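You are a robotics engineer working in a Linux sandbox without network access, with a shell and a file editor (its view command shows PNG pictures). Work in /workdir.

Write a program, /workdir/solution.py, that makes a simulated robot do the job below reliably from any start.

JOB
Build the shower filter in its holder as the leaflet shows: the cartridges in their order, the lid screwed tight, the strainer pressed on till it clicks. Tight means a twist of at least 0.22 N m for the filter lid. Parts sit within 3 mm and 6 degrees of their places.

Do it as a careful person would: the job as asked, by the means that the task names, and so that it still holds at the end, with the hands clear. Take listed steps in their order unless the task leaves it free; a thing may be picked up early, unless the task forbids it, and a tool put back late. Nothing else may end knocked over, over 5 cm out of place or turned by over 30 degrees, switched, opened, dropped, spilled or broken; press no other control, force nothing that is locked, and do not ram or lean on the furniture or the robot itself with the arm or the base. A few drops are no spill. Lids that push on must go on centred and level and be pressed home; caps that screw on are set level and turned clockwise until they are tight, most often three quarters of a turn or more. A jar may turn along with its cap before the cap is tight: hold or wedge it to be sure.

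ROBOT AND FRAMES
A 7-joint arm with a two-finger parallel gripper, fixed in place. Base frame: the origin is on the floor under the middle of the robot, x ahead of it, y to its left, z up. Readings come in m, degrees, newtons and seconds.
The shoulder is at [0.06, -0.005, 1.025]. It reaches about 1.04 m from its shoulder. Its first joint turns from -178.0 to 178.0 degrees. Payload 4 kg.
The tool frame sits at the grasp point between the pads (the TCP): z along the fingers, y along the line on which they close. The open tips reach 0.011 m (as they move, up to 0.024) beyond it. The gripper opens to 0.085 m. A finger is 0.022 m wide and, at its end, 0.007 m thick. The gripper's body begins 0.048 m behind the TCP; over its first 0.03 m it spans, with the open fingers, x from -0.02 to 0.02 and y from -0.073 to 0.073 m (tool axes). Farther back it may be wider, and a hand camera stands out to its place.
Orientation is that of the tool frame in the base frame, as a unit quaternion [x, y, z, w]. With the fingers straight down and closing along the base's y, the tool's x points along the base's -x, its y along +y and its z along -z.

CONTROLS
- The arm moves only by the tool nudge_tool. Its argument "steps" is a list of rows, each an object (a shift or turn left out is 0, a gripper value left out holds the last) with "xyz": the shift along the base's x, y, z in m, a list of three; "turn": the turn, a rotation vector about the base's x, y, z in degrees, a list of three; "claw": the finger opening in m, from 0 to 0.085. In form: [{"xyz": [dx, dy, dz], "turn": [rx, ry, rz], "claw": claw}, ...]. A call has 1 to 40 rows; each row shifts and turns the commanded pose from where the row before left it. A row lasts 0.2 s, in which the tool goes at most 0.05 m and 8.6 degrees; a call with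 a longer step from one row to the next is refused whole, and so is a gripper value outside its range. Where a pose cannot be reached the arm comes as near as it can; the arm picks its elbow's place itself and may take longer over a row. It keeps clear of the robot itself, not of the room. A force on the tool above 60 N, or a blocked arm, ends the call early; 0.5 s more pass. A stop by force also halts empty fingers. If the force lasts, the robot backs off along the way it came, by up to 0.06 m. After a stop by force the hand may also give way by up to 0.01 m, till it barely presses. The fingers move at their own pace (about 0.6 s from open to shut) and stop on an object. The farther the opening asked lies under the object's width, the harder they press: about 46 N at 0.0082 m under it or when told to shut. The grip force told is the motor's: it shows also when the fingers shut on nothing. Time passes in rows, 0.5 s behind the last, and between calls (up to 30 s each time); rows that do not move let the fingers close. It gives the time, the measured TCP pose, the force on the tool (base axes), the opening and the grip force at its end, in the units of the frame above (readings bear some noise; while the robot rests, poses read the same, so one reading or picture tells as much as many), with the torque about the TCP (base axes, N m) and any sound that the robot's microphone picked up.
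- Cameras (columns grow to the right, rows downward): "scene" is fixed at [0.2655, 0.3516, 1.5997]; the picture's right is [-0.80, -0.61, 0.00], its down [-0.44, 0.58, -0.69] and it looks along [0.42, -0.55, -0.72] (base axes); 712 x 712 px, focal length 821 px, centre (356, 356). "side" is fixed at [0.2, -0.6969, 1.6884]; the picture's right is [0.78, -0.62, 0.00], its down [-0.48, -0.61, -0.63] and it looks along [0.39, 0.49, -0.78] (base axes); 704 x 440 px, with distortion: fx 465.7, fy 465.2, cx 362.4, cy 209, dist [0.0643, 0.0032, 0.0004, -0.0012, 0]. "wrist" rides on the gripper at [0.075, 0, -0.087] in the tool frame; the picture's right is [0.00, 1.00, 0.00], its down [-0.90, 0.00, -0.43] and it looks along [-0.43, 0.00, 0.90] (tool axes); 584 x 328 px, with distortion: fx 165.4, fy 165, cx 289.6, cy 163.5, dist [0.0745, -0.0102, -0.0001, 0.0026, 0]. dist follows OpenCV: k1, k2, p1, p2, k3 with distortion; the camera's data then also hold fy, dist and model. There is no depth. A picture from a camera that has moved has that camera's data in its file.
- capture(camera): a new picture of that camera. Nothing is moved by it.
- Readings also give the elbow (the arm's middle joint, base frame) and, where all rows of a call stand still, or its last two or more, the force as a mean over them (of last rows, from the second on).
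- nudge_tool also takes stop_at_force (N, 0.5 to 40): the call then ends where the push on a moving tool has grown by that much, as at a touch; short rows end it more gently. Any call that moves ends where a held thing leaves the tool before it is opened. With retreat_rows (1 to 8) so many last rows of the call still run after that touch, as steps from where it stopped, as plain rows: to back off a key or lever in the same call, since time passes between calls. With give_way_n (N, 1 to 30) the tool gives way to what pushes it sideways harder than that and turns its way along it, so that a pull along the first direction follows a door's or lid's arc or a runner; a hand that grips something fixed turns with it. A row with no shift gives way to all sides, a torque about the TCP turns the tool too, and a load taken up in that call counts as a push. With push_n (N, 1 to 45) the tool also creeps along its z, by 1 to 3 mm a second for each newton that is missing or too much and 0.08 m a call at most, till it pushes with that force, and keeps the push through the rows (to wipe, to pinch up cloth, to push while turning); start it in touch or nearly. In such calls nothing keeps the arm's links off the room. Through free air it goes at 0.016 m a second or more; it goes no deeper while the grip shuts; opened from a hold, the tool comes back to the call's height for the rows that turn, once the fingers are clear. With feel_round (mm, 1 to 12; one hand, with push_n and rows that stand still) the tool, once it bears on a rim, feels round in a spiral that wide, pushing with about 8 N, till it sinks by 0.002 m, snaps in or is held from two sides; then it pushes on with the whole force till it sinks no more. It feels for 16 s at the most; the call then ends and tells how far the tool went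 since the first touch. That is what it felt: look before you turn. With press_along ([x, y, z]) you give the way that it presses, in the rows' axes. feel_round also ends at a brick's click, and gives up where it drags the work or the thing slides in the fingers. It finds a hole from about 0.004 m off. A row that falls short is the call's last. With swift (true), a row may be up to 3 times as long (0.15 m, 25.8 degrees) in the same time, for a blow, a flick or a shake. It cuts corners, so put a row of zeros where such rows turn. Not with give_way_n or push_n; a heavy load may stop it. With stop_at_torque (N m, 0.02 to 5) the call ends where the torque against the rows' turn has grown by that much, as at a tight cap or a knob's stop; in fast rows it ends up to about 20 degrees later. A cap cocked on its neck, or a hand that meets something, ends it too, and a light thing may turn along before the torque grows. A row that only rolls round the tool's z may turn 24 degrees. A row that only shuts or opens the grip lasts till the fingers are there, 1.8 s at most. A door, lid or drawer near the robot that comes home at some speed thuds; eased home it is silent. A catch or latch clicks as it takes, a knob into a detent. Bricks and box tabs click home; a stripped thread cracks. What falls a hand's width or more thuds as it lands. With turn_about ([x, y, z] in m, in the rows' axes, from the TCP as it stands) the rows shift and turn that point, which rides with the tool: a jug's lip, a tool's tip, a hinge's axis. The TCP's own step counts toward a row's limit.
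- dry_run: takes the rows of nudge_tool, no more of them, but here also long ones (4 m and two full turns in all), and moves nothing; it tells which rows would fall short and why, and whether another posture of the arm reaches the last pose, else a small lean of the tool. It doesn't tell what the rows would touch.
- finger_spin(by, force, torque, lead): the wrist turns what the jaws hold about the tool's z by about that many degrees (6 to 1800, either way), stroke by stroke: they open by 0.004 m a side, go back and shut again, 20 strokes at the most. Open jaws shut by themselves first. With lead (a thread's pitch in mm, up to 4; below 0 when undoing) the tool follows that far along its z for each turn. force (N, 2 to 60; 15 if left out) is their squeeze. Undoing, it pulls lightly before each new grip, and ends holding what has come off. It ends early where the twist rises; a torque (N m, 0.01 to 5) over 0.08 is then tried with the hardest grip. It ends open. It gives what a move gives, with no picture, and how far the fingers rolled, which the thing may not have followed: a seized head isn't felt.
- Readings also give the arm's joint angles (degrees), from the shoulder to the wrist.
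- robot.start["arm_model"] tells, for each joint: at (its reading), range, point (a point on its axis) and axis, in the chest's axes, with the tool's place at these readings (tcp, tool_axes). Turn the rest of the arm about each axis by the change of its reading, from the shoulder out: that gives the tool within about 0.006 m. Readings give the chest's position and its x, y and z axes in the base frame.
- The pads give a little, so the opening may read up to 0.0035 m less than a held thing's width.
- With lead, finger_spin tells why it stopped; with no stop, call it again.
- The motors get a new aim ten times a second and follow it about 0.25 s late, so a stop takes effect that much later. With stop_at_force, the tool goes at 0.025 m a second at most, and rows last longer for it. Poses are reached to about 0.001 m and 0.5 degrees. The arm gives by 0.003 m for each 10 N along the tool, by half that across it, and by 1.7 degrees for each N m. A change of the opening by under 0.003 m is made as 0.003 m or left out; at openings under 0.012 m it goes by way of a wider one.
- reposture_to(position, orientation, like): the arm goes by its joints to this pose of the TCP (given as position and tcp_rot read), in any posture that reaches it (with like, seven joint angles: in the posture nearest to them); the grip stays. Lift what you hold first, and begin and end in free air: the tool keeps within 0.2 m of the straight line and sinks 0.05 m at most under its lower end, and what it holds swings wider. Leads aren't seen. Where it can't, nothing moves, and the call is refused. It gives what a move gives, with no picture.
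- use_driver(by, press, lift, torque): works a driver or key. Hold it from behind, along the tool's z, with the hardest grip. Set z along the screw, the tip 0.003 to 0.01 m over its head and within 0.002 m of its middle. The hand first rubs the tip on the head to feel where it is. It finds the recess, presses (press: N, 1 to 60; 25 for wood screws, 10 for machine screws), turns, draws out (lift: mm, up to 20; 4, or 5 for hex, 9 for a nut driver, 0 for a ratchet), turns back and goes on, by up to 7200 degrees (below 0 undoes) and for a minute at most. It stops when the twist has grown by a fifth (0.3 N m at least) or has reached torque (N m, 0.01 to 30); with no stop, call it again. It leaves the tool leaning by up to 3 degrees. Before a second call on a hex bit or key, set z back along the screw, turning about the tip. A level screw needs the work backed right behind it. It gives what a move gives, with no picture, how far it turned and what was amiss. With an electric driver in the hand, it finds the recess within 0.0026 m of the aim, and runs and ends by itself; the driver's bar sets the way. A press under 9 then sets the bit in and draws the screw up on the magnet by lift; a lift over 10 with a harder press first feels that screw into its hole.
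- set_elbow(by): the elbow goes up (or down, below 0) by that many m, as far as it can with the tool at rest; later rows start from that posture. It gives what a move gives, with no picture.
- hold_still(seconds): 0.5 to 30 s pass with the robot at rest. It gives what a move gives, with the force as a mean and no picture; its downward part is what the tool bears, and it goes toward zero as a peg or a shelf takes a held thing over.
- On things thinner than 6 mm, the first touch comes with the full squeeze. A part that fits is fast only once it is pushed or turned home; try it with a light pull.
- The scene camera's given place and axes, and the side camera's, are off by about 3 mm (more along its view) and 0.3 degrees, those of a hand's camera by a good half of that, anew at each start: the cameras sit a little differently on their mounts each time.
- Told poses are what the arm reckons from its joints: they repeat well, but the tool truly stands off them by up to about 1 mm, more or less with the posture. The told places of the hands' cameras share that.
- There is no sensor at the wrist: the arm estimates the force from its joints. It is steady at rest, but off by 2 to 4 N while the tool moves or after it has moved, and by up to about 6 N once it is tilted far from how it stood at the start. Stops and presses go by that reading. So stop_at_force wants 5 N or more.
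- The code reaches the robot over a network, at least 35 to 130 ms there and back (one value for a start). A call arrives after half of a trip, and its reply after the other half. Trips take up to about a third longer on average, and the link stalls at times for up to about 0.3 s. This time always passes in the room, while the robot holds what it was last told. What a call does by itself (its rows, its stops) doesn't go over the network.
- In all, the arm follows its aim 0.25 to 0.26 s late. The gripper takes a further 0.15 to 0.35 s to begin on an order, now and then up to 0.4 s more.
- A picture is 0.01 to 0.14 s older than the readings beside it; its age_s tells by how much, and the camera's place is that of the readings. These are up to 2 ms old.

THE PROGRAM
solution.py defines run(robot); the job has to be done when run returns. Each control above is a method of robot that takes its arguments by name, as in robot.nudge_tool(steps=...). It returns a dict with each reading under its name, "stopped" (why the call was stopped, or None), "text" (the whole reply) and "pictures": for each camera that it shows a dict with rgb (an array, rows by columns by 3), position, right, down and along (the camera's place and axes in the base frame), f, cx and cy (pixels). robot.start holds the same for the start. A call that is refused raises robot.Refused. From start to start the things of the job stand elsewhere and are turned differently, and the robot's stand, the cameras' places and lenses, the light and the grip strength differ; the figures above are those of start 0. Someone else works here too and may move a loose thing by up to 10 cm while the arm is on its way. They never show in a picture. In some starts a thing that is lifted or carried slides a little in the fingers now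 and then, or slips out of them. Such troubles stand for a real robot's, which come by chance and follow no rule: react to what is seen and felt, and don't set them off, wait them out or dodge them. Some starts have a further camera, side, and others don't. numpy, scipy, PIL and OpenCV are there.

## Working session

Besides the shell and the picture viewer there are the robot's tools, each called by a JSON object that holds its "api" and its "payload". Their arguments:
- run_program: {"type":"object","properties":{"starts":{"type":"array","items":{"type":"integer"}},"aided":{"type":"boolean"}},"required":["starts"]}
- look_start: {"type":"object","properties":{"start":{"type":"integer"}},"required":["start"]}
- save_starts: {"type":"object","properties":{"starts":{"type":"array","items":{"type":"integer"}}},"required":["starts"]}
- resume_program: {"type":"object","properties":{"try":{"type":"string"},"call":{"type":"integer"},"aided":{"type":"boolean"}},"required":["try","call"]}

Start 0 reads:
t: 0.0
position: [0.4264, -0.1721, 1.1373]
tcp_rot: [0.0, 1.0, 0.0, 0.0]
force: [0.0, 0.0, 0.0]
ft_torque: [0.0, 0.0, 0.0]
gripper_width: 0.0852
gripper_force: 0.1
joint angles: [-3.5, 12.8, 29.3, 76.3, -6.3, 92.4, -148.2]
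elbow: [0.1559, -0.012, 1.4341]
chest position: [0.0001, -0.0, 1.0247]
chest axes: [[1.0, -0.0003, 0.0], [0.0003, 1.0, 0.0], [0.0, 0.0, 1.0]]
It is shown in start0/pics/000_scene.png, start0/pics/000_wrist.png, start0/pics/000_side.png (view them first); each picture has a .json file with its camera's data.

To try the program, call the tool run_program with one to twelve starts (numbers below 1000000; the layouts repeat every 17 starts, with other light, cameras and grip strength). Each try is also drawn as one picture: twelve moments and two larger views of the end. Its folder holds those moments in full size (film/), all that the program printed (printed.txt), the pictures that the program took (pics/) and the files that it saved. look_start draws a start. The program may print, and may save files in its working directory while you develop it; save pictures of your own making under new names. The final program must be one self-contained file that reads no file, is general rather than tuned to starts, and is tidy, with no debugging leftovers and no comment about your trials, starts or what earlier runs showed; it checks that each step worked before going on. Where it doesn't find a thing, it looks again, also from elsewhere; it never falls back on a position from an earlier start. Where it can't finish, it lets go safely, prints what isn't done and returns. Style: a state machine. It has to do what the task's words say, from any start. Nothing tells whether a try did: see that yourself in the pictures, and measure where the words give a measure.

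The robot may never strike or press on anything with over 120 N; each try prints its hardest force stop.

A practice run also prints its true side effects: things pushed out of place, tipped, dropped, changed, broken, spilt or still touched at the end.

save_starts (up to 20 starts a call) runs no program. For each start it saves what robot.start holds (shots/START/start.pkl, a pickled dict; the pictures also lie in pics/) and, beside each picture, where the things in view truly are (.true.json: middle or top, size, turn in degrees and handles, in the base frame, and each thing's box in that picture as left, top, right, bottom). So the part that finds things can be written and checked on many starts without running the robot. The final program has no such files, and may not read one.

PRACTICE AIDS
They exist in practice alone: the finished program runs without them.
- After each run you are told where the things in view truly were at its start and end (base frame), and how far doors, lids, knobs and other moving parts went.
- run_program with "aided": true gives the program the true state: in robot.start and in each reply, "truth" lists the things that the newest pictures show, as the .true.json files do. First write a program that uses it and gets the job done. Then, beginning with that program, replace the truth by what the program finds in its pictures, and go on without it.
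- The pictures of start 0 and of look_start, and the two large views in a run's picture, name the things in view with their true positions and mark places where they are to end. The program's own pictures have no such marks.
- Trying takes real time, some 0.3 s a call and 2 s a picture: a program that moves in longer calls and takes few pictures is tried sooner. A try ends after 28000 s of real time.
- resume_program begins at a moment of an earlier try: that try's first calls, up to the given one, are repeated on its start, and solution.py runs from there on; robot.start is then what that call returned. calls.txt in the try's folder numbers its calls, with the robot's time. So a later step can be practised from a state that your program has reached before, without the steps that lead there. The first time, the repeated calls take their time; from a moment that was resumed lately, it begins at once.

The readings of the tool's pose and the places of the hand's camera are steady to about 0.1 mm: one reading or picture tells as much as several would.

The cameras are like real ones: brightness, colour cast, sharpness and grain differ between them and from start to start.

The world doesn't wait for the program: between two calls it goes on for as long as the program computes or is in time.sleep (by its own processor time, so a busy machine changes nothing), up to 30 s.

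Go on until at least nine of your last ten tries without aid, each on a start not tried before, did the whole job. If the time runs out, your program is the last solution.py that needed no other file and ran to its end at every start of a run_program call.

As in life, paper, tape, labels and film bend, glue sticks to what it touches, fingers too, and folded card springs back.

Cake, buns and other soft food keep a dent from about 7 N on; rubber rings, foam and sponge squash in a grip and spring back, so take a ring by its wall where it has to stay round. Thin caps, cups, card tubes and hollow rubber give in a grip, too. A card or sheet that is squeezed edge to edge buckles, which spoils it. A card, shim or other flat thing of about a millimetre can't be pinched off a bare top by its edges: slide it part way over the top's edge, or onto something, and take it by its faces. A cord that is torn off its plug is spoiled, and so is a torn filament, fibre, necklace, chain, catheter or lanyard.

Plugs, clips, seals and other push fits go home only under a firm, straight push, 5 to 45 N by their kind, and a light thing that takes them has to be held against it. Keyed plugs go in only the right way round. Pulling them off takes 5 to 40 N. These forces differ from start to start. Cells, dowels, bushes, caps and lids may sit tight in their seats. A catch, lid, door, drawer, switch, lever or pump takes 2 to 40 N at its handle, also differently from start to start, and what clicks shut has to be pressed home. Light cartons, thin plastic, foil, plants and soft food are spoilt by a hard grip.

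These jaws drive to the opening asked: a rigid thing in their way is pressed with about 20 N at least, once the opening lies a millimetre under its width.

```bash
cd /workdir; ls -laR . | head -50; cat start0/pics/*.json; python3 -c "import sys; print(sys.version)"; nproc; free -g
```

```text
.:
total 16
drwxr-xr-x  4 agent agent 4096 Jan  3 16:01 .
drwxr-xr-x 22 root  root  4096 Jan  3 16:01 ..
drwxr-xr-x  2 agent agent 4096 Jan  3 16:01 pics
drwxr-xr-x  3 agent agent 4096 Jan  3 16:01 start0

./pics:
total 8
drwxr-xr-x 2 agent agent 4096 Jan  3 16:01 .
drwxr-xr-x 4 agent agent 4096 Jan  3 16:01 ..

./start0:
total 12
drwxr-xr-x 3 agent agent 4096 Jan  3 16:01 .
drwxr-xr-x 4 agent agent 4096 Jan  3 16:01 ..
drwxr-xr-x 2 agent agent 4096 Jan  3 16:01 pics

./start0/pics:
total 1408
drwxr-xr-x 2 agent agent   4096 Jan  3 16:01 .
drwxr-xr-x 3 agent agent   4096 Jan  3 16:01 ..
-rw-r--r-- 1 agent agent    198 Jan  1  1970 000_scene.json
-rw-r--r-- 1 agent agent 675011 Jan  1  1970 000_scene.png
-rw-r--r-- 1 agent agent    274 Jan  1  1970 000_side.json
-rw-r--r-- 1 agent agent 485059 Jan  1  1970 000_side.png
-rw-r--r-- 1 agent agent    275 Jan  1  1970 000_wrist.json
-rw-r--r-- 1 agent agent 257721 Jan  1  1970 000_wrist.png
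{"position": [0.2655, 0.3516, 1.5997], "right": [-0.7957, -0.6057, 0.0], "down": [-0.4391, 0.5767, -0.6889], "along": [0.4173, -0.5481, -0.7248], "f": 821.1, "cx": 356.0, "cy": 356.0, "age_s": 0.12}{"position": [0.2, -0.6969, 1.6884], "right": [0.7841, -0.6207, 0.0], "down": [-0.4819, -0.6088, -0.6302], "along": [0.3911, 0.4941, -0.7765], "f": 465.7, "cx": 362.4, "cy": 209.0, "fy": 465.2, "dist": [0.0643, 0.0032, 0.0004, -0.0012, 0], "model": "radial", "age_s": 0.135}{"position": [0.3511, -0.1715, 1.2251], "right": [0.0009, 1.0, 0.0019], "down": [0.9025, -0.0017, 0.4306], "along": [0.4306, 0.0013, -0.9025], "f": 165.4, "cx": 289.6, "cy": 163.5, "fy": 165.0, "dist": [0.0745, -0.0102, -0.0001, 0.0026, 0], "model": "radial", "age_s": 0.113}3.13.15 (main, Aug  5 2026, 12:25:43) [GCC 15.3.0]
2
               total        used        free      shared  buff/cache   available
Mem:               3           0           3           0           0           3
Swap:              0           0           0
```

View /workdir/start0/pics/000_scene.png

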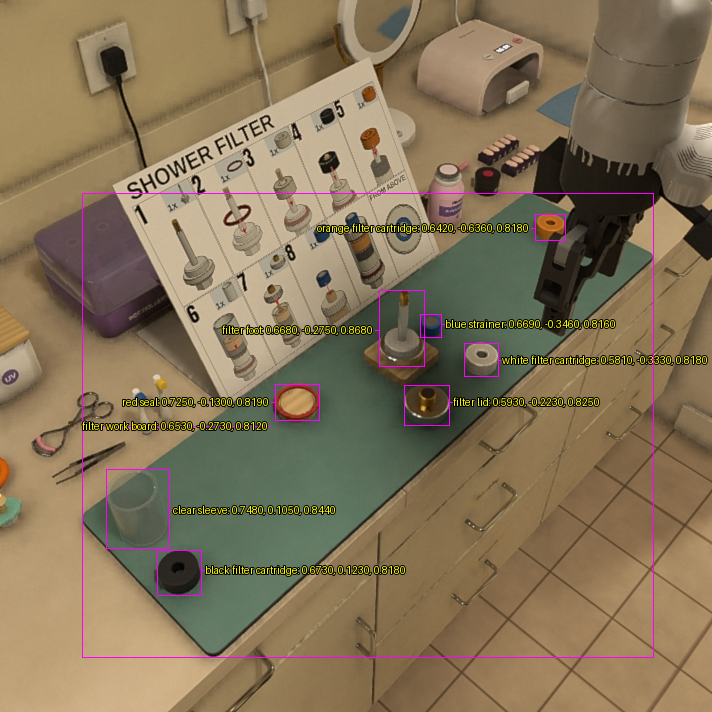

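View /workdir/start0/pics/000_wrist.png

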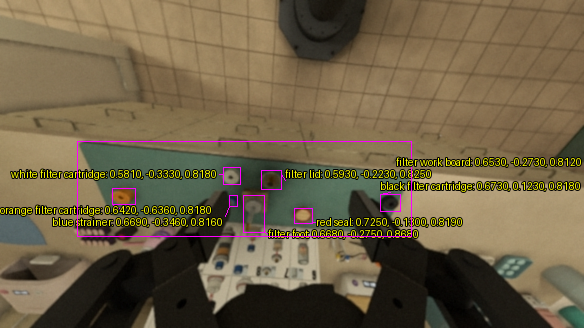

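View /workdir/start0/pics/000_side.png

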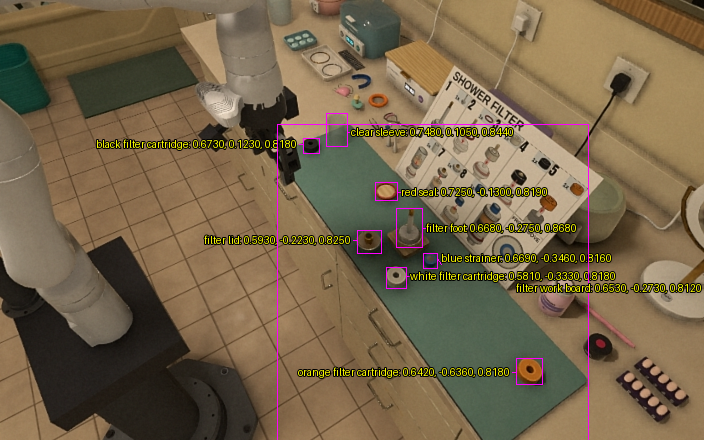

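{"api": "save_starts", "payload": {"starts": [0,1,2,3,4,5,6,7,8,9,10,11,12,13,14,15,16]}}

```text
shots/0: start.pkl, pics/000_scene.true.json, pics/000_wrist.true.json, pics/000_side.true.json
shots/1: start.pkl, pics/000_scene.true.json, pics/000_wrist.true.json, pics/000_side.true.json
shots/2: start.pkl, pics/000_scene.true.json, pics/000_wrist.true.json, pics/000_side.true.json
shots/3: start.pkl, pics/000_scene.true.json, pics/000_wrist.true.json, pics/000_side.true.json
shots/4: start.pkl, pics/000_scene.true.json, pics/000_wrist.true.json, pics/000_side.true.json
shots/5: start.pkl, pics/000_scene.true.json, pics/000_wrist.true.json, pics/000_side.true.json
shots/6: start.pkl, pics/000_scene.true.json, pics/000_wrist.true.json, pics/000_side.true.json
shots/7: start.pkl, pics/000_scene.true.json, pics/000_wrist.true.json, pics/000_side.true.json
shots/8: start.pkl, pics/000_scene.true.json, pics/000_wrist.true.json, pics/000_side.true.json
shots/9: start.pkl, pics/000_scene.true.json, pics/000_wrist.true.json, pics/000_side.true.json
shots/10: start.pkl, pics/000_scene.true.json, pics/000_wrist.true.json, pics/000_side.true.json
shots/11: start.pkl, pics/000_scene.true.json, pics/000_wrist.true.json, pics/000_side.true.json
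shots/12: start.pkl, pics/000_scene.true.json, pics/000_wrist.true.json, pics/000_side.true.json
shots/13: start.pkl, pics/000_scene.true.json, pics/000_wrist.true.json, pics/000_side.true.json
shots/14: start.pkl, pics/000_scene.true.json, pics/000_wrist.true.json, pics/000_side.true.json
shots/15: start.pkl, pics/000_scene.true.json, pics/000_wrist.true.json, pics/000_side.true.json
shots/16: start.pkl, pics/000_scene.true.json, pics/000_wrist.true.json, pics/000_side.true.json
```

```bash
cd /workdir; ls -R shots/0; cat shots/0/pics/000_scene.true.json; python3 -c "
import pickle
s=pickle.load(open('shots/0/start.pkl','rb'))
for k,v in s.items():
    if k=='pictures':
        for c,p in v.items(): print(c,{a:(b.shape if a=='rgb' else b) for a,b in p.items()})
    else: print(k,':',v)
"
```

```text
shots/0:
pics
start.pkl

shots/0/pics:
000_scene.json
000_scene.png
000_scene.true.json
000_side.json
000_side.png
000_side.true.json
000_wrist.json
000_wrist.png
000_wrist.true.json
{"time_s": 0.0, "things": [{"name": "red seal", "centre": [0.725, -0.13, 0.819], "size": [0.056, 0.054, 0.005], "yaw": -97.0, "tilt": 0, "foot_top_z": [0.817, 0.822], "box": [275, 384, 319, 420]}, {"name": "white filter cartridge", "centre": [0.581, -0.333, 0.818], "size": [0.042, 0.04, 0.02], "yaw": 26.0, "tilt": 0, "foot_top_z": [0.808, 0.828], "box": [464, 343, 498, 376]}, {"name": "black filter cartridge", "centre": [0.673, 0.123, 0.818], "size": [0.042, 0.04, 0.02], "yaw": -164.0, "tilt": 0, "foot_top_z": [0.808, 0.828], "box": [157, 550, 201, 595]}, {"name": "orange filter cartridge", "centre": [0.642, -0.636, 0.818], "size": [0.042, 0.04, 0.02], "yaw": 112.0, "tilt": 0, "foot_top_z": [0.808, 0.828], "box": [535, 214, 565, 240]}, {"name": "clear sleeve", "centre": [0.748, 0.105, 0.844],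 "size": [0.054, 0.052, 0.073], "yaw": -113.0, "tilt": 0, "foot_top_z": [0.808, 0.881], "box": [106, 469, 169, 548]}, {"name": "filter lid", "centre": [0.593, -0.223, 0.825], "size": [0.053, 0.053, 0.034], "yaw": 74.0, "tilt": 0, "foot_top_z": [0.808, 0.842], "box": [404, 385, 449, 425]}, {"name": "blue strainer", "centre": [0.669, -0.346, 0.816], "size": [0.028, 0.028, 0.017], "yaw": 79.0, "tilt": 0, "foot_top_z": [0.808, 0.825], "box": [420, 314, 441, 337]}, {"name": "filter foot", "centre": [0.668, -0.275, 0.868], "size": [0.058, 0.058, 0.12], "yaw": -96.0, "tilt": 0, "foot_top_z": [0.808, 0.928], "box": [379, 290, 424, 366]}, {"name": "filter work board", "centre": [0.653, -0.273, 0.812], "size": [0.86, 0.236, 0.024], "yaw": -96.0, "tilt": 0, "foot_top_z": [0.8, 0.824], "box": [82, 193, 653, 657]}]}stopped : None
text : t: 0.0
position: [0.4264, -0.1721, 1.1373]
tcp_rot: [0.0, 1.0, 0.0, 0.0]
force: [0.0, 0.0, 0.0]
ft_torque: [0.0, 0.0, 0.0]
gripper_width: 0.0852
gripper_force: 0.1
joint angles: [-3.5, 12.8, 29.3, 76.3, -6.3, 92.4, -148.2]
elbow: [0.1559, -0.012, 1.4341]
chest position: [0.0001, -0.0, 1.0247]
chest axes: [[1.0, -0.0003, 0.0], [0.0003, 1.0, 0.0], [0.0, 0.0, 1.0]]
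t : 0.0
position : [0.4264, -0.1721, 1.1373]
tcp_rot : [0.0, 1.0, 0.0, 0.0]
force : [0.0, 0.0, 0.0]
ft_torque : [0.0, 0.0, 0.0]
gripper_width : 0.0852
gripper_force : 0.1
joint angles : [-3.5, 12.8, 29.3, 76.3, -6.3, 92.4, -148.2]
elbow : [0.1559, -0.012, 1.4341]
chest position : [0.0001, -0.0, 1.0247]
chest axes : [[1.0, -0.0003, 0.0], [0.0003, 1.0, 0.0], [0.0, 0.0, 1.0]]
scene {'position': array([0.2655, 0.3516, 1.5997]), 'right': array([-0.7957, -0.6057,  0.    ]), 'down': array([-0.4391,  0.5767, -0.6889]), 'along': array([ 0.4173, -0.5481, -0.7248]), 'f': 821.1, 'cx': 356.0, 'cy': 356.0, 'age_s': 0.12, 'rgb': (712, 712, 3)}
wrist {'position': array([ 0.3511, -0.1715,  1.2251]), 'right': array([9.0e-04, 1.0e+00, 1.9e-03]), 'down': array([ 0.9025, -0.0017,  0.4306]), 'along': array([ 0.4306,  0.0013, -0.9025]), 'f': 165.4, 'cx': 289.6, 'cy': 163.5, 'fy': 165.0, 'dist': array([ 0.0745, -0.0102, -0.0001,  0.0026,  0.    ]), 'model': 'radial', 'age_s': 0.113, 'rgb': (328, 584, 3)}
side {'position': array([ 0.2   , -0.6969,  1.6884]), 'right': array([ 0.7841, -0.6207,  0.    ]), 'down': array([-0.4819, -0.6088, -0.6302]), 'along': array([ 0.3911,  0.4941, -0.7765]), 'f': 465.7, 'cx': 362.4, 'cy': 209.0, 'fy': 465.2, 'dist': array([ 0.0643,  0.0032,  0.0004, -0.0012,  0.    ]), 'model': 'radial', 'age_s': 0.135, 'rgb': (440, 704, 3)}
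arm_model : {'at': [-3.47, 12.84, 29.27, 76.3, -6.25, 92.43, -148.17], 'range': [[-175.0, 175.0], [-126.0, 126.0], [-175.0, 175.0], [2.0, 145.0], [-175.0, 175.0], [-117.0, 117.0], [-175.0, 175.0]], 'point': [[0.06, 0.0, -0.1284], [0.0597, -0.0054, 0.0], [0.106, -0.0146, 0.2051], [0.156, -0.012, 0.4095], [0.3363, -0.1165, 0.4177], [0.4263, -0.1722, 0.4222], [0.4264, -0.1721, 0.2548]], 'axis': [[0.0, 0.0, 1.0], [0.0605, 0.9982, 0.0], [-0.2219, 0.0134, -0.975], [0.5285, 0.8419, -0.1087], [-0.8487, 0.5272, -0.0425], [0.5277, 0.8494, 0.0001], [-0.0001, -0.0001, 1.0]], 'slides': [False, False, False, False, False, False, False], 'tcp': [0.4264, -0.1721, 0.1127], 'tool_axes': [[-1.0, 0.0003, -0.0001], [0.0003, 1.0, 0.0001], [0.0001, 0.0001, -1.0]]}
```

View /workdir/shots/0/pics/000_scene.png

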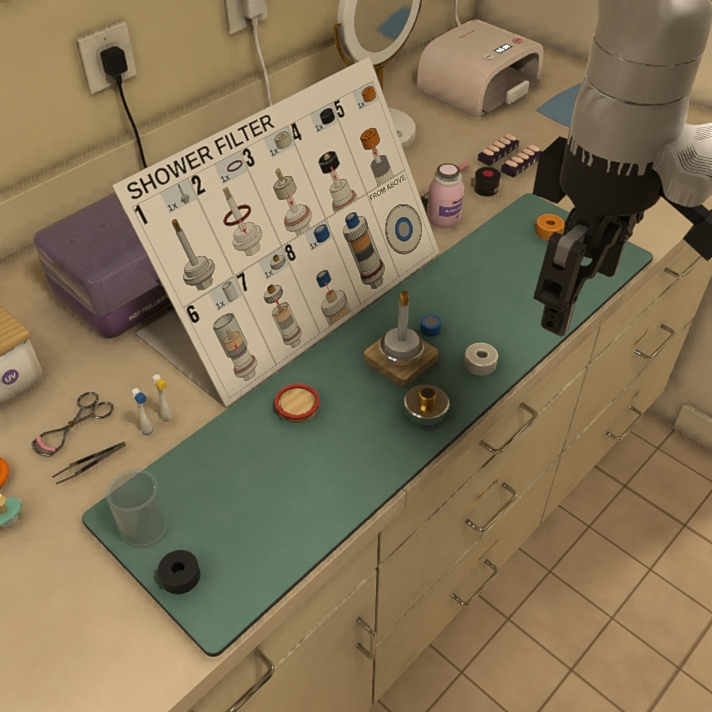

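```bash
cd /workdir; mkdir -p v; cat > mont.py <<'E'
import sys, cv2, numpy as np
def mont(ims, cols, size=None):
    if size: ims=[cv2.resize(i,size,interpolation=cv2.INTER_AREA if i.shape[1]>size[0] else cv2.INTER_CUBIC) for i in ims]
    h=max(i.shape[0] for i in ims); w=max(i.shape[1] for i in ims)
    rows=(len(ims)+cols-1)//cols
    out=np.zeros((rows*h,cols*w,3),np.uint8)
    for k,i in enumerate(ims):
        r,c=divmod(k,cols); out[r*h:r*h+i.shape[0],c*w:c*w+i.shape[1]]=i
    return out
E
python3 -c "
from mont import *
import json,pickle
for s in range(17):
    st=pickle.load(open(f'shots/{s}/start.pkl','rb'))
    print('==',s,st['position'],st['tcp_rot'],st['chest position'],{c:(p['rgb'].shape[:2],round(p['f']),np.round(p['position'],2).tolist()) for c,p in st['pictures'].items()})
    T={}
    for c in st['pictures']:
        for t in json.load(open(f'shots/{s}/pics/000_{c}.true.json'))['things']: T[t['name']]=t
    for t in T.values(): print('   ',t['name'],t['centre'],t['size'],t['yaw'],t['tilt'],t['foot_top_z'])
for k,r in enumerate([range(1,5),range(5,9),range(9,13),range(13,17)]):
    cv2.imwrite(f'v/sc{k}.png',mont([cv2.imread(f'shots/{s}/pics/000_scene.png') for s in r],2))
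"
```

```text
== 0 [0.4264, -0.1721, 1.1373] [0.0, 1.0, 0.0, 0.0] [0.0001, -0.0, 1.0247] {'scene': ((712, 712), 821, [0.27, 0.35, 1.6]), 'wrist': ((328, 584), 165, [0.35, -0.17, 1.23]), 'side': ((440, 704), 466, [0.2, -0.7, 1.69])}
    red seal [0.725, -0.13, 0.819] [0.056, 0.054, 0.005] -97.0 0 [0.817, 0.822]
    white filter cartridge [0.581, -0.333, 0.818] [0.042, 0.04, 0.02] 26.0 0 [0.808, 0.828]
    black filter cartridge [0.673, 0.123, 0.818] [0.042, 0.04, 0.02] -164.0 0 [0.808, 0.828]
    orange filter cartridge [0.642, -0.636, 0.818] [0.042, 0.04, 0.02] 112.0 0 [0.808, 0.828]
    clear sleeve [0.748, 0.105, 0.844] [0.054, 0.052, 0.073] -113.0 0 [0.808, 0.881]
    filter lid [0.593, -0.223, 0.825] [0.053, 0.053, 0.034] 74.0 0 [0.808, 0.842]
    blue strainer [0.669, -0.346, 0.816] [0.028, 0.028, 0.017] 79.0 0 [0.808, 0.825]
    filter foot [0.668, -0.275, 0.868] [0.058, 0.058, 0.12] -96.0 0 [0.808, 0.928]
    filter work board [0.653, -0.273, 0.812] [0.86, 0.236, 0.024] -96.0 0 [0.8, 0.824]
== 1 [0.4339, -0.3223, 1.0728] [0.001, 1.0, 0.0, -0.001] [-0.0002, 0.0001, 1.0248] {'scene': ((712, 712), 731, [0.19, 0.43, 1.56]), 'wrist': ((328, 584), 165, [0.36, -0.32, 1.16]), 'side': ((440, 704), 608, [-0.11, 0.91, 2.06])}
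    red seal [0.686, 0.02, 0.819] [0.056, 0.054, 0.005] -96.0 0 [0.817, 0.822]
    white filter cartridge [0.569, -0.192, 0.818] [0.042, 0.04, 0.02] -14.0 0 [0.808, 0.828]
    black filter cartridge [0.579, 0.064, 0.818] [0.042, 0.04, 0.02] -27.0 0 [0.808, 0.828]
    orange filter cartridge [0.517, -0.101, 0.818] [0.042, 0.04, 0.02] 168.0 0 [0.808, 0.828]
    clear sleeve [0.699, 0.162, 0.844] [0.054, 0.052, 0.073] 22.0 0 [0.808, 0.881]
    filter lid [0.613, -0.416, 0.825] [0.053, 0.053, 0.034] 163.0 0 [0.808, 0.842]
    blue strainer [0.547, -0.272, 0.816] [0.028, 0.028, 0.017] 94.0 0 [0.808, 0.825]
    filter foot [0.631, -0.126, 0.868] [0.058, 0.058, 0.12] -96.0 0 [0.808, 0.928]
    filter work board [0.616, -0.124, 0.812] [0.86, 0.236, 0.024] -96.0 0 [0.8, 0.824]Traceback (most recent call last):
  File "<string>", line 10, in <module>
    for t in T.values(): print('   ',t['name'],t['centre'],t['size'],t['yaw'],t['tilt'],t['foot_top_z'])
                                                           ~^^^^^^^^
KeyError: 'size'
```

View /workdir/v/sc0.png

```text
The path /workdir/v/sc0.png does not exist. Please provide a valid path.
```

```bash
cd /workdir; python3 -c "
from mont import *
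import json,pickle
for s in range(17):
    st=pickle.load(open(f'shots/{s}/start.pkl','rb'))
    print('==',s,st['position'],st['tcp_rot'],st['chest position'],{c:(p['rgb'].shape[:2],round(p['f']),np.round(p['position'],2).tolist()) for c,p in st['pictures'].items()})
    T={}
    for c in st['pictures']:
        for t in json.load(open(f'shots/{s}/pics/000_{c}.true.json'))['things']:
            if 'size' in t: T[t['name']]=t
            else: print('   ??',c,t)
    print('   ',[(t['name'][:9],t['centre'])for t in T.values()], T['filter work board']['yaw'])
    print('   ', set((t['name'][:5],tuple(t['size'])) for t in T.values())-(S0 if s else set()))
    if s==0: S0=set((t['name'][:5],tuple(t['size'])) for t in T.values())
for k,r in enumerate([range(1,5),range(5,9),range(9,13),range(13,17)]):
    cv2.imwrite(f'v/sc{k}.png',mont([cv2.imread(f'shots/{s}/pics/000_scene.png') for s in r],2))
"
```

```text
== 0 [0.4264, -0.1721, 1.1373] [0.0, 1.0, 0.0, 0.0] [0.0001, -0.0, 1.0247] {'scene': ((712, 712), 821, [0.27, 0.35, 1.6]), 'wrist': ((328, 584), 165, [0.35, -0.17, 1.23]), 'side': ((440, 704), 466, [0.2, -0.7, 1.69])}
    [('red seal', [0.725, -0.13, 0.819]), ('white fil', [0.581, -0.333, 0.818]), ('black fil', [0.673, 0.123, 0.818]), ('orange fi', [0.642, -0.636, 0.818]), ('clear sle', [0.748, 0.105, 0.844]), ('filter li', [0.593, -0.223, 0.825]), ('blue stra', [0.669, -0.346, 0.816]), ('filter fo', [0.668, -0.275, 0.868]), ('filter wo', [0.653, -0.273, 0.812])] -96.0
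    {('filte', (0.053, 0.053, 0.034)), ('white', (0.042, 0.04, 0.02)), ('filte', (0.86, 0.236, 0.024)), ('filte', (0.058, 0.058, 0.12)), ('black', (0.042, 0.04, 0.02)), ('blue ', (0.028, 0.028, 0.017)), ('clear', (0.054, 0.052, 0.073)), ('orang', (0.042, 0.04, 0.02)), ('red s', (0.056, 0.054, 0.005))}
== 1 [0.4339, -0.3223, 1.0728] [0.001, 1.0, 0.0, -0.001] [-0.0002, 0.0001, 1.0248] {'scene': ((712, 712), 731, [0.19, 0.43, 1.56]), 'wrist': ((328, 584), 165, [0.36, -0.32, 1.16]), 'side': ((440, 704), 608, [-0.11, 0.91, 2.06])}
   ?? scene {'name': 'dabber dish', 'centre': [0.764, -0.425, 0.89], 'handles': [[0.764, -0.425, 0.892]], 'moves': 'slides', 'axis': [0.0, 0.0, -1.0], 'now': -0.0, 'shut_open': [0.0, 0.004], 'box': [360, 232, 381, 246]}
   ?? wrist {'name': 'dabber dish', 'centre': [0.764, -0.425, 0.89], 'handles': [[0.764, -0.425, 0.892]], 'moves': 'slides', 'axis': [0.0, 0.0, -1.0], 'now': -0.0, 'shut_open': [0.0, 0.004], 'box': [240, 259, 256, 271]}
   ?? side {'name': 'dabber dish', 'centre': [0.764, -0.425, 0.89], 'handles': [[0.764, -0.425, 0.892]], 'moves': 'slides', 'axis': [0.0, 0.0, -1.0], 'now': -0.0, 'shut_open': [0.0, 0.004], 'box': [362, 144, 372, 152]}
    [('red seal', [0.686, 0.02, 0.819]), ('white fil', [0.569, -0.192, 0.818]), ('black fil', [0.579, 0.064, 0.818]), ('orange fi', [0.517, -0.101, 0.818]), ('clear sle', [0.699, 0.162, 0.844]), ('filter li', [0.613, -0.416, 0.825]), ('blue stra', [0.547, -0.272, 0.816]), ('filter fo', [0.631, -0.126, 0.868]), ('filter wo', [0.616, -0.124, 0.812]), ('polish re', [0.764, -0.425, 0.841])] -96.0
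    {('polis', (0.054, 0.054, 0.083))}
== 2 [0.4518, 0.0854, 1.1245] [0.001, 1.0, 0.0, 0.0] [0.0001, 0.0001, 1.0247] {'scene': ((712, 712), 879, [0.06, 0.43, 1.52]), 'wrist': ((328, 584), 165, [0.38, 0.09, 1.21]), 'side': ((440, 704), 510, [0.12, -0.76, 1.54])}
    [('red seal', [0.628, 0.018, 0.819]), ('white fil', [0.448, -0.251, 0.818]), ('black fil', [0.555, -0.032, 0.818]), ('orange fi', [0.534, -0.434, 0.818]), ('clear sle', [0.672, 0.17, 0.844]), ('filter li', [0.547, -0.349, 0.825]), ('blue stra', [0.555, -0.516, 0.816]), ('filter fo', [0.575, -0.127, 0.868]), ('filter wo', [0.56, -0.126, 0.812]), ('spare too', [0.752, 0.158, 0.838])] -95.0
    {('spare', (0.014, 0.014, 0.076))}
== 3 [0.2665, -0.2653, 1.1304] [0.001, 1.0, 0.0, 0.0] [0.0001, 0.0002, 1.0248] {'scene': ((712, 712), 970, [-0.1, 0.63, 1.8]), 'wrist': ((328, 584), 165, [0.19, -0.26, 1.22]), 'side': ((440, 704), 608, [0.05, -0.99, 1.82])}Traceback (most recent call last):
  File "<string>", line 12, in <module>
    print('   ',[(t['name'][:9],t['centre'])for t in T.values()], T['filter work board']['yaw'])
                                                                  ~^^^^^^^^^^^^^^^^^^^^^
KeyError: 'filter work board'
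```

View /workdir/v/sc0.png

```text
The path /workdir/v/sc0.png does not exist. Please provide a valid path.
```

```bash
cd /workdir; python3 -c "
from mont import *
import json,pickle
for k,r in enumerate([range(1,5),range(5,9),range(9,13),range(13,17)]):
    cv2.imwrite(f'v/sc{k}.png',mont([cv2.imread(f'shots/{s}/pics/000_scene.png') for s in r],2))
for s in range(3,17):
    st=pickle.load(open(f'shots/{s}/start.pkl','rb'))
    print('==',s,st['position'],st['tcp_rot'],{c:(round(p['f']),np.round(p['position'],2).tolist()) for c,p in st['pictures'].items()})
    T={}
    for c in st['pictures']:
        for t in json.load(open(f'shots/{s}/pics/000_{c}.true.json'))['things']:
            if 'size' in t: T[t['name']]=t
    print('   ',[(t['name'],t['centre']) + ((t['size'],t['yaw']) if 'board' in t['name'] or s==3 else ()) for t in T.values()])
"
```

```text
== 3 [0.2665, -0.2653, 1.1304] [0.001, 1.0, 0.0, 0.0] {'scene': (970, [-0.1, 0.63, 1.8]), 'wrist': (165, [0.19, -0.26, 1.22]), 'side': (608, [0.05, -0.99, 1.82])}
    [('red seal', [0.697, -0.069, 0.819], [0.056, 0.054, 0.005], -94.0), ('white filter cartridge', [0.587, -0.107, 0.818], [0.042, 0.04, 0.02], 43.0), ('black filter cartridge', [0.742, 0.192, 0.818], [0.042, 0.04, 0.02], -17.0), ('orange filter cartridge', [0.579, -0.404, 0.818], [0.042, 0.04, 0.02], -149.0), ('clear sleeve', [0.552, 0.001, 0.844], [0.054, 0.052, 0.073], 56.0), ('filter lid', [0.575, -0.477, 0.825], [0.053, 0.053, 0.034], 5.0), ('blue strainer', [0.554, -0.305, 0.816], [0.028, 0.028, 0.017], -22.0)]
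== 4 [0.3759, 0.0145, 1.1619] [0.0, 1.0, 0.0, 0.0] {'scene': (978, [0.04, -0.84, 1.99]), 'wrist': (165, [0.3, 0.02, 1.25]), 'side': (447, [0.68, 0.25, 1.72])}
    [('red seal', [0.574, -0.068, 0.819]), ('white filter cartridge', [0.562, -0.557, 0.818]), ('black filter cartridge', [0.481, 0.14, 0.818]), ('orange filter cartridge', [0.475, -0.416, 0.818]), ('clear sleeve', [0.452, -0.102, 0.844]), ('filter lid', [0.398, -0.518, 0.825]), ('blue strainer', [0.494, -0.541, 0.816]), ('filter foot', [0.525, -0.215, 0.868]), ('filter work board', [0.51, -0.214, 0.812], [0.86, 0.236, 0.024], -94.0)]
== 5 [0.3758, 0.0207, 1.1537] [0.0, 1.0, 0.0, 0.001] {'scene': (816, [0.13, -0.66, 1.64]), 'wrist': (165, [0.3, 0.02, 1.24]), 'side': (608, [0.02, 0.5, 1.84])}
    [('red seal', [0.615, 0.044, 0.819]), ('white filter cartridge', [0.504, -0.242, 0.818]), ('black filter cartridge', [0.462, -0.015, 0.818]), ('orange filter cartridge', [0.57, -0.519, 0.818]), ('clear sleeve', [0.495, 0.083, 0.844]), ('filter lid', [0.51, -0.342, 0.825]), ('blue strainer', [0.505, -0.148, 0.816]), ('filter foot', [0.58, -0.107, 0.868]), ('filter work board', [0.565, -0.108, 0.812], [0.86, 0.236, 0.024], -88.0)]
== 6 [0.3894, 0.245, 1.1401] [0.001, 1.0, 0.0, 0.0] {'scene': (975, [-0.03, -0.66, 2.01]), 'wrist': (165, [0.31, 0.25, 1.23]), 'side': (426, [0.73, -0.6, 1.74])}
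    [('red seal', [0.611, 0.037, 0.819]), ('white filter cartridge', [0.466, -0.49, 0.818]), ('black filter cartridge', [0.612, 0.302, 0.818]), ('orange filter cartridge', [0.49, -0.287, 0.818]), ('clear sleeve', [0.661, 0.187, 0.844]), ('filter lid', [0.5, -0.219, 0.825]), ('blue strainer', [0.638, -0.422, 0.816])]
== 7 [0.3754, 0.0315, 1.1441] [0.001, 1.0, 0.0, 0.001] {'scene': (653, [0.15, -0.69, 1.45]), 'wrist': (165, [0.3, 0.03, 1.23]), 'side': (608, [-0.09, 0.78, 1.63])}
    [('red seal', [0.679, 0.096, 0.819]), ('white filter cartridge', [0.579, -0.304, 0.818]), ('black filter cartridge', [0.558, 0.291, 0.818]), ('orange filter cartridge', [0.551, -0.216, 0.818]), ('clear sleeve', [0.557, 0.024, 0.844]), ('filter lid', [0.608, -0.388, 0.825]), ('blue strainer', [0.735, -0.351, 0.816]), ('filter foot', [0.643, -0.055, 0.868]), ('filter work board', [0.628, -0.056, 0.812], [0.86, 0.236, 0.024], -89.0)]
== 8 [0.4601, 0.0012, 1.0811] [-0.001, 1.0, 0.0, 0.001] {'scene': (734, [0.02, -0.8, 1.49]), 'wrist': (165, [0.38, 0.0, 1.17]), 'side': (608, [-0.43, -1.26, 1.9])}
    [('red seal', [0.727, -0.073, 0.819]), ('white filter cartridge', [0.638, -0.638, 0.818]), ('black filter cartridge', [0.668, 0.129, 0.818]), ('orange filter cartridge', [0.609, -0.24, 0.818]), ('clear sleeve', [0.641, -0.128, 0.844]), ('filter lid', [0.699, -0.476, 0.825]), ('blue strainer', [0.575, -0.406, 0.816]), ('filter foot', [0.683, -0.222, 0.868]), ('filter work board', [0.668, -0.221, 0.812], [0.86, 0.236, 0.024], -92.0)]
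== 9 [0.4544, -0.0705, 1.0913] [-0.001, 1.0, 0.0, 0.0] {'scene': (728, [0.3, -0.67, 1.56]), 'wrist': (165, [0.38, -0.07, 1.18]), 'side': (608, [0.09, 0.78, 1.6])}
    [('red seal', [0.653, 0.106, 0.819]), ('white filter cartridge', [0.594, -0.309, 0.818]), ('black filter cartridge', [0.518, -0.049, 0.818]), ('orange filter cartridge', [0.539, -0.188, 0.818]), ('clear sleeve', [0.519, 0.097, 0.844]), ('filter lid', [0.614, -0.183, 0.825]), ('blue strainer', [0.712, -0.343, 0.816]), ('filter foot', [0.626, -0.047, 0.868]), ('filter work board', [0.611, -0.048, 0.812], [0.86, 0.236, 0.024], -85.0), ('filter leaflet', [0.829, -0.031, 0.933])]
== 10 [0.4386, -0.0716, 1.144] [0.0, 1.0, 0.0, -0.001] {'scene': (978, [-0.13, 0.64, 1.85]), 'wrist': (165, [0.36, -0.07, 1.23]), 'side': (608, [-0.02, -0.99, 1.84])}
    [('red seal', [0.615, 0.008, 0.819]), ('white filter cartridge', [0.589, -0.476, 0.818]), ('black filter cartridge', [0.648, 0.256, 0.818]), ('orange filter cartridge', [0.572, -0.279, 0.818]), ('clear sleeve', [0.485, -0.11, 0.844]), ('filter lid', [0.681, -0.487, 0.825]), ('blue strainer', [0.571, -0.399, 0.816]), ('filter foot', [0.589, -0.145, 0.868]), ('filter work board', [0.574, -0.146, 0.812], [0.86, 0.236, 0.024], -85.0), ('filter leaflet', [0.792, -0.127, 0.933])]
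== 11 [0.4509, -0.0902, 1.1203] [0.0, 1.0, 0.0, 0.0] {'scene': (862, [0.2, 0.47, 1.7]), 'wrist': (165, [0.38, -0.09, 1.21]), 'side': (428, [0.71, -0.57, 1.75])}
    [('red seal', [0.611, 0.071, 0.819]), ('white filter cartridge', [0.482, -0.459, 0.818]), ('black filter cartridge', [0.496, 0.034, 0.818]), ('orange filter cartridge', [0.564, -0.217, 0.818]), ('clear sleeve', [0.625, 0.31, 0.844]), ('filter lid', [0.653, -0.4, 0.825]), ('blue strainer', [0.639, -0.194, 0.816]), ('filter foot', [0.573, -0.079, 0.868]), ('filter work board', [0.558, -0.079, 0.812], [0.86, 0.236, 0.024], -89.0), ('filter leaflet', [0.776, -0.076, 0.933])]
== 12 [0.4294, 0.0167, 1.0926] [-0.002, 1.0, 0.001, 0.001] {'scene': (978, [-0.23, 1.06, 1.93]), 'wrist': (165, [0.35, 0.02, 1.18]), 'side': (449, [0.14, -0.57, 1.73])}
    [('red seal', [0.61, 0.049, 0.819]), ('white filter cartridge', [0.489, -0.492, 0.818]), ('black filter cartridge', [0.508, 0.014, 0.818]), ('orange filter cartridge', [0.475, -0.342, 0.818]), ('clear sleeve', [0.653, 0.224, 0.844]), ('filter lid', [0.621, -0.189, 0.825]), ('blue strainer', [0.551, -0.381, 0.816]), ('filter foot', [0.567, -0.101, 0.868]), ('filter work board', [0.552, -0.1, 0.812], [0.86, 0.236, 0.024], -91.0), ('filter leaflet', [0.771, -0.104, 0.933]), ('spare toothbrush head', [0.723, 0.197, 0.838])]
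== 13 [0.3602, 0.1074, 1.1798] [0.0, 1.0, 0.0, 0.0] {'scene': (705, [0.1, -0.5, 1.67]), 'wrist': (165, [0.29, 0.11, 1.27]), 'side': (530, [0.12, 0.53, 1.67])}
    [('red seal', [0.613, 0.172, 0.819]), ('white filter cartridge', [0.658, -0.045, 0.818]), ('black filter cartridge', [0.444, 0.303, 0.818]), ('orange filter cartridge', [0.676, -0.159, 0.818]), ('clear sleeve', [0.613, 0.372, 0.844]), ('filter lid', [0.502, 0.055, 0.825]), ('blue strainer', [0.511, -0.353, 0.816]), ('filter foot', [0.59, 0.018, 0.868]), ('filter work board', [0.576, 0.016, 0.812], [0.86, 0.236, 0.024], -83.0)]
== 14 [0.3677, -0.2758, 1.1549] [0.0, 1.0, 0.0, 0.0] {'scene': (978, [-0.07, 0.69, 1.75]), 'wrist': (165, [0.29, -0.28, 1.24]), 'side': (608, [-0.47, 1.28, 2.31])}
    [('red seal', [0.593, -0.002, 0.819]), ('white filter cartridge', [0.452, -0.019, 0.818]), ('black filter cartridge', [0.609, -0.081, 0.818]), ('orange filter cartridge', [0.579, -0.437, 0.818]), ('clear sleeve', [0.575, 0.236, 0.844]), ('filter lid', [0.496, -0.251, 0.825]), ('blue strainer', [0.568, -0.285, 0.816]), ('filter foot', [0.545, -0.15, 0.868]), ('filter work board', [0.53, -0.149, 0.812], [0.86, 0.236, 0.024], -93.0)]
== 15 [0.3763, -0.0026, 1.1388] [0.0, 1.0, 0.0, 0.001] {'scene': (978, [0.2, -0.96, 1.82]), 'wrist': (165, [0.3, -0.0, 1.23]), 'side': (608, [0.09, 0.5, 1.59])}
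    [('red seal', [0.578, 0.07, 0.819]), ('white filter cartridge', [0.55, -0.28, 0.818]), ('black filter cartridge', [0.435, 0.027, 0.818]), ('orange filter cartridge', [0.478, -0.276, 0.818]), ('clear sleeve', [0.539, 0.289, 0.844]), ('filter lid', [0.519, -0.389, 0.825]), ('blue strainer', [0.498, -0.147, 0.816]), ('filter foot', [0.554, -0.084, 0.868]), ('filter work board', [0.539, -0.085, 0.812], [0.86, 0.236, 0.024], -84.0)]
== 16 [0.4596, 0.0072, 1.0767] [0.0, 1.0, 0.001, -0.001] {'scene': (727, [0.13, -0.67, 1.56]), 'wrist': (165, [0.38, 0.01, 1.16]), 'side': (439, [0.92, -0.74, 1.56])}
    [('red seal', [0.738, 0.002, 0.819]), ('white filter cartridge', [0.628, -0.113, 0.818]), ('black filter cartridge', [0.684, 0.176, 0.818]), ('orange filter cartridge', [0.739, -0.486, 0.818]), ('clear sleeve', [0.673, 0.246, 0.844]), ('filter lid', [0.655, -0.242, 0.825]), ('blue strainer', [0.612, -0.445, 0.816]), ('filter foot', [0.698, -0.148, 0.868]), ('filter work board', [0.683, -0.148, 0.812], [0.86, 0.236, 0.024], -90.0)]
```

View /workdir/v/sc0.png

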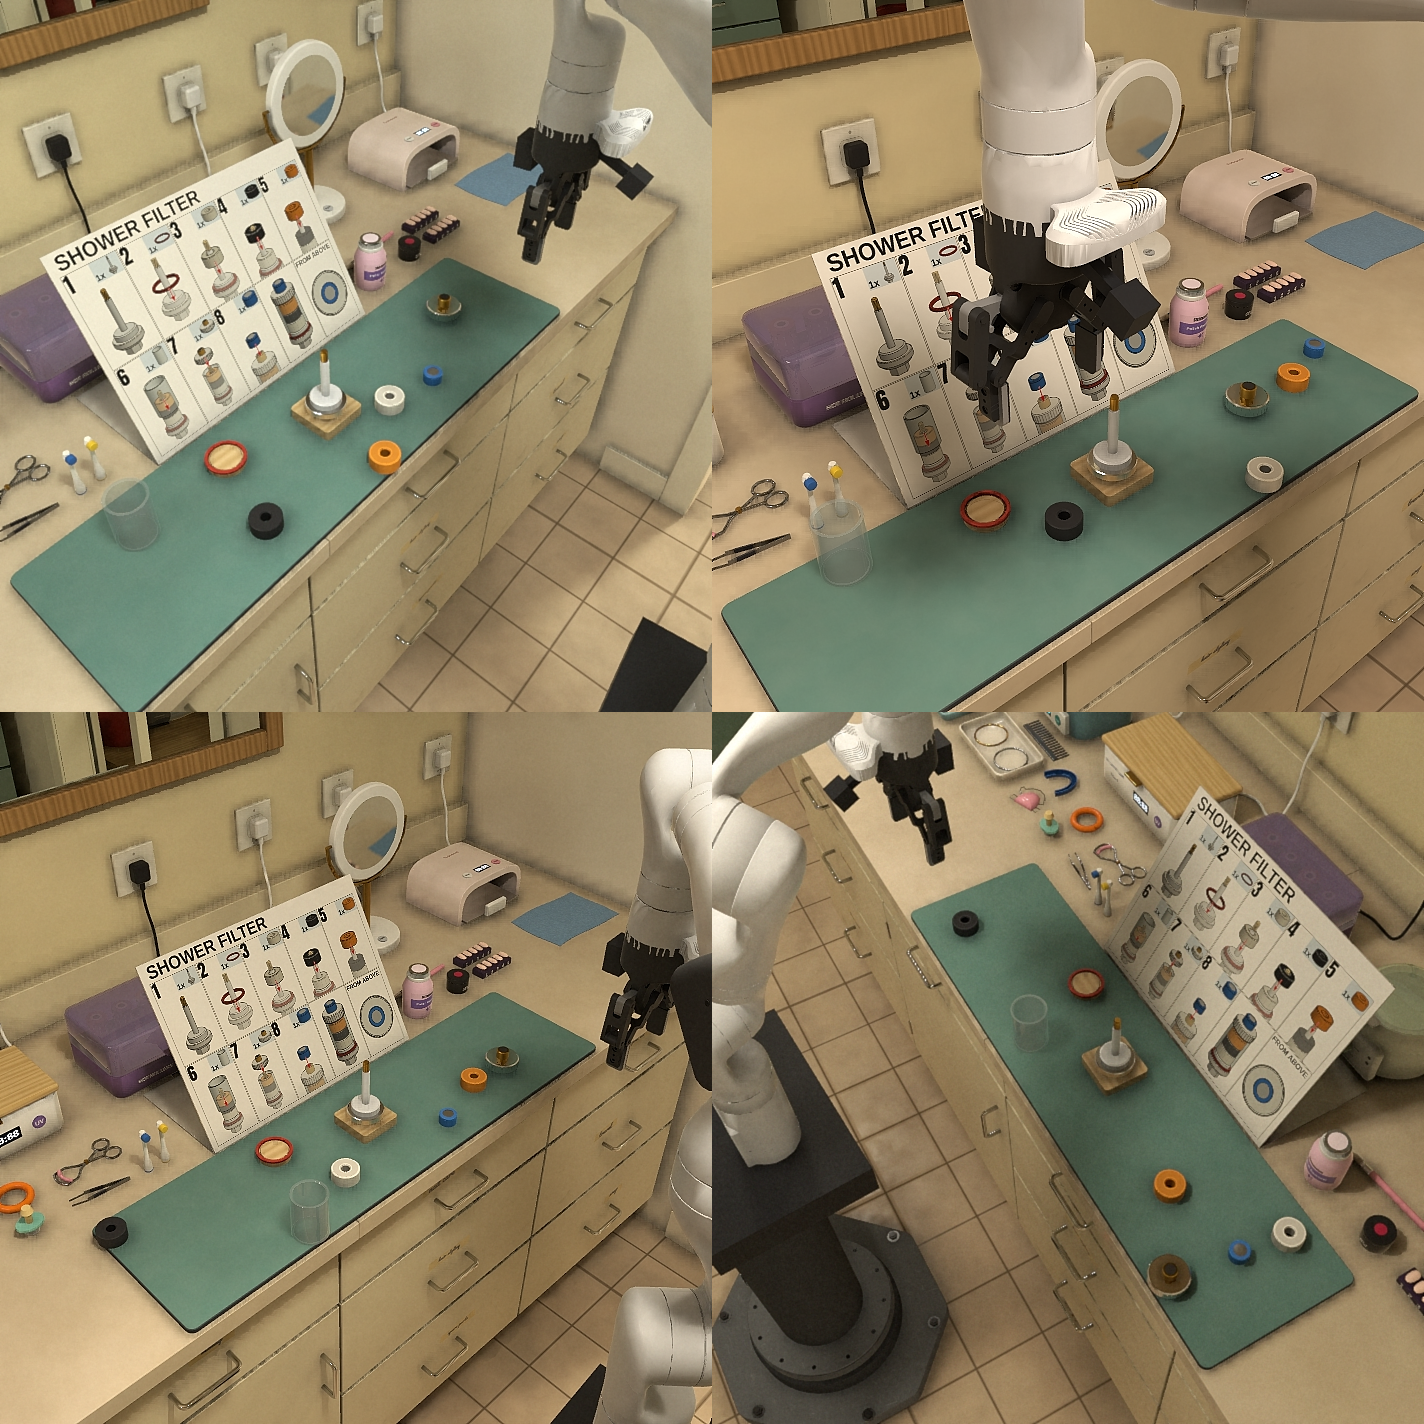

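```bash
cd /workdir; cat > lib.py <<'E'
import pickle, json, numpy as np, cv2, glob
from mont import mont
def load(s):
    st=pickle.load(open(f'shots/{s}/start.pkl','rb'))
    T={}
    for c in st['pictures']:
        for t in json.load(open(f'shots/{s}/pics/000_{c}.true.json'))['things']:
            if 'size' in t: T[t['name']]=t
    return st,T
def proj(p,X):
    X=np.asarray(X,float)-np.asarray(p['position'])
    z=X@np.asarray(p['along']); x=X@np.asarray(p['right'])/z; y=X@np.asarray(p['down'])/z
    if 'dist' in p:
        k1,k2,p1,p2,k3=p['dist']; r2=x*x+y*y; g=1+k1*r2+k2*r2*r2+k3*r2**3
        x,y=x*g+2*p1*x*y+p2*(r2+2*x*x), y*g+p1*(r2+2*y*y)+2*p2*x*y
    return np.stack([p['cx']+p['f']*x,p['cy']+p.get('fy',p['f'])*y],-1)
E
python3 -c "
from lib import *
ims=[]
for s in range(17):
    st,T=load(s)
    if 'filter work board' not in T:
        print(s,'no board'); b=None
        seal=np.array(T['red seal']['centre']); c=seal+np.array([-0.06,-0.145,0]); yaw=T['red seal']['yaw']
    else:
        c=np.array(T['filter work board']['centre']); yaw=T['filter work board']['yaw']
    a=np.radians(yaw); u=np.array([np.cos(a),np.sin(a),0]); v=np.array([-np.sin(a),np.cos(a),0])
    for n,t in T.items():
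        d=np.array(t['centre'])-c
        if n in('red seal','filter foot','filter leaflet'): print(s,n,round(d@u,3),round(d@v,3),t['size'],t['tilt'],t['foot_top_z'])
    U,W=np.meshgrid(np.linspace(-.22,.22,440),np.linspace(.32,0,320))
    t=np.radians(30)
    X=c*[1,1,0]+[0,0,.8]+U[...,None]*u+(0.135+W[...,None]*np.sin(t))*v+W[...,None]*np.cos(t)*np.array([0,0,1])
    p=st['pictures']['scene']; uv=proj(p,X).astype(np.float32)
    ims.append(cv2.remap(p['rgb'][...,::-1].copy(),uv[...,0],uv[...,1],cv2.INTER_CUBIC))
cv2.imwrite('v/leaf.png',mont(ims,4))
im=cv2.imread('shots/0/pics/000_scene.png')[50:440,100:520]
cv2.imwrite('v/z.png',cv2.resize(im,None,fx=3.3,fy=3.3,interpolation=cv2.INTER_CUBIC))
"
```

```text
0 red seal -0.15 0.057 [0.056, 0.054, 0.005] 0 [0.817, 0.822]
0 filter foot 0.0 0.015 [0.058, 0.058, 0.12] 0 [0.808, 0.928]
1 red seal -0.151 0.055 [0.056, 0.054, 0.005] 0 [0.817, 0.822]
1 filter foot 0.0 0.015 [0.058, 0.058, 0.12] 0 [0.808, 0.928]
2 red seal -0.149 0.055 [0.056, 0.054, 0.005] 0 [0.817, 0.822]
2 filter foot -0.0 0.015 [0.058, 0.058, 0.12] 0 [0.808, 0.928]
3 no board
3 red seal -0.149 0.05 [0.056, 0.054, 0.005] 0 [0.817, 0.822]
4 red seal -0.15 0.054 [0.056, 0.054, 0.005] 0 [0.817, 0.822]
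4 filter foot -0.0 0.015 [0.058, 0.058, 0.12] 0 [0.808, 0.928]
5 red seal -0.15 0.055 [0.056, 0.054, 0.005] 0 [0.817, 0.822]
5 filter foot -0.0 0.015 [0.058, 0.058, 0.12] 0 [0.808, 0.928]
6 no board
6 red seal -0.148 0.052 [0.056, 0.054, 0.005] 0 [0.817, 0.822]
7 red seal -0.151 0.054 [0.056, 0.054, 0.005] 0 [0.817, 0.822]
7 filter foot -0.001 0.015 [0.058, 0.058, 0.12] 0 [0.808, 0.928]
8 red seal -0.15 0.054 [0.056, 0.054, 0.005] 0 [0.817, 0.822]
8 filter foot 0.0 0.015 [0.058, 0.058, 0.12] 0 [0.808, 0.928]
9 red seal -0.15 0.055 [0.056, 0.054, 0.005] 0 [0.817, 0.822]
9 filter foot 0.0 0.015 [0.058, 0.058, 0.12] 0 [0.808, 0.928]
9 filter leaflet 0.002 0.219 [0.42, 0.193, 0.265] 0 [0.8, 1.065]
10 red seal -0.15 0.054 [0.056, 0.054, 0.005] 0 [0.817, 0.822]
10 filter foot 0.0 0.015 [0.058, 0.058, 0.12] 0 [0.808, 0.928]
10 filter leaflet 0.0 0.219 [0.42, 0.193, 0.265] 0 [0.8, 1.065]
11 red seal -0.149 0.056 [0.056, 0.054, 0.005] 0 [0.817, 0.822]
11 filter foot 0.0 0.015 [0.058, 0.058, 0.12] 0 [0.808, 0.928]
11 filter leaflet 0.001 0.218 [0.42, 0.193, 0.265] 0 [0.8, 1.065]
12 red seal -0.15 0.055 [0.056, 0.054, 0.005] 0 [0.817, 0.822]
12 filter foot 0.001 0.015 [0.058, 0.058, 0.12] 0 [0.808, 0.928]
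12 filter leaflet 0.0 0.219 [0.42, 0.193, 0.265] 0 [0.8, 1.065]
13 red seal -0.15 0.056 [0.056, 0.054, 0.005] 0 [0.817, 0.822]
13 filter foot -0.0 0.014 [0.058, 0.058, 0.12] 0 [0.808, 0.928]
14 red seal -0.15 0.055 [0.056, 0.054, 0.005] 0 [0.817, 0.822]
14 filter foot 0.0 0.015 [0.058, 0.058, 0.12] 0 [0.808, 0.928]
15 red seal -0.15 0.055 [0.056, 0.054, 0.005] 0 [0.817, 0.822]
15 filter foot 0.001 0.015 [0.058, 0.058, 0.12] 0 [0.808, 0.928]
16 red seal -0.15 0.055 [0.056, 0.054, 0.005] 0 [0.817, 0.822]
16 filter foot 0.0 0.015 [0.058, 0.058, 0.12] 0 [0.808, 0.928]
```

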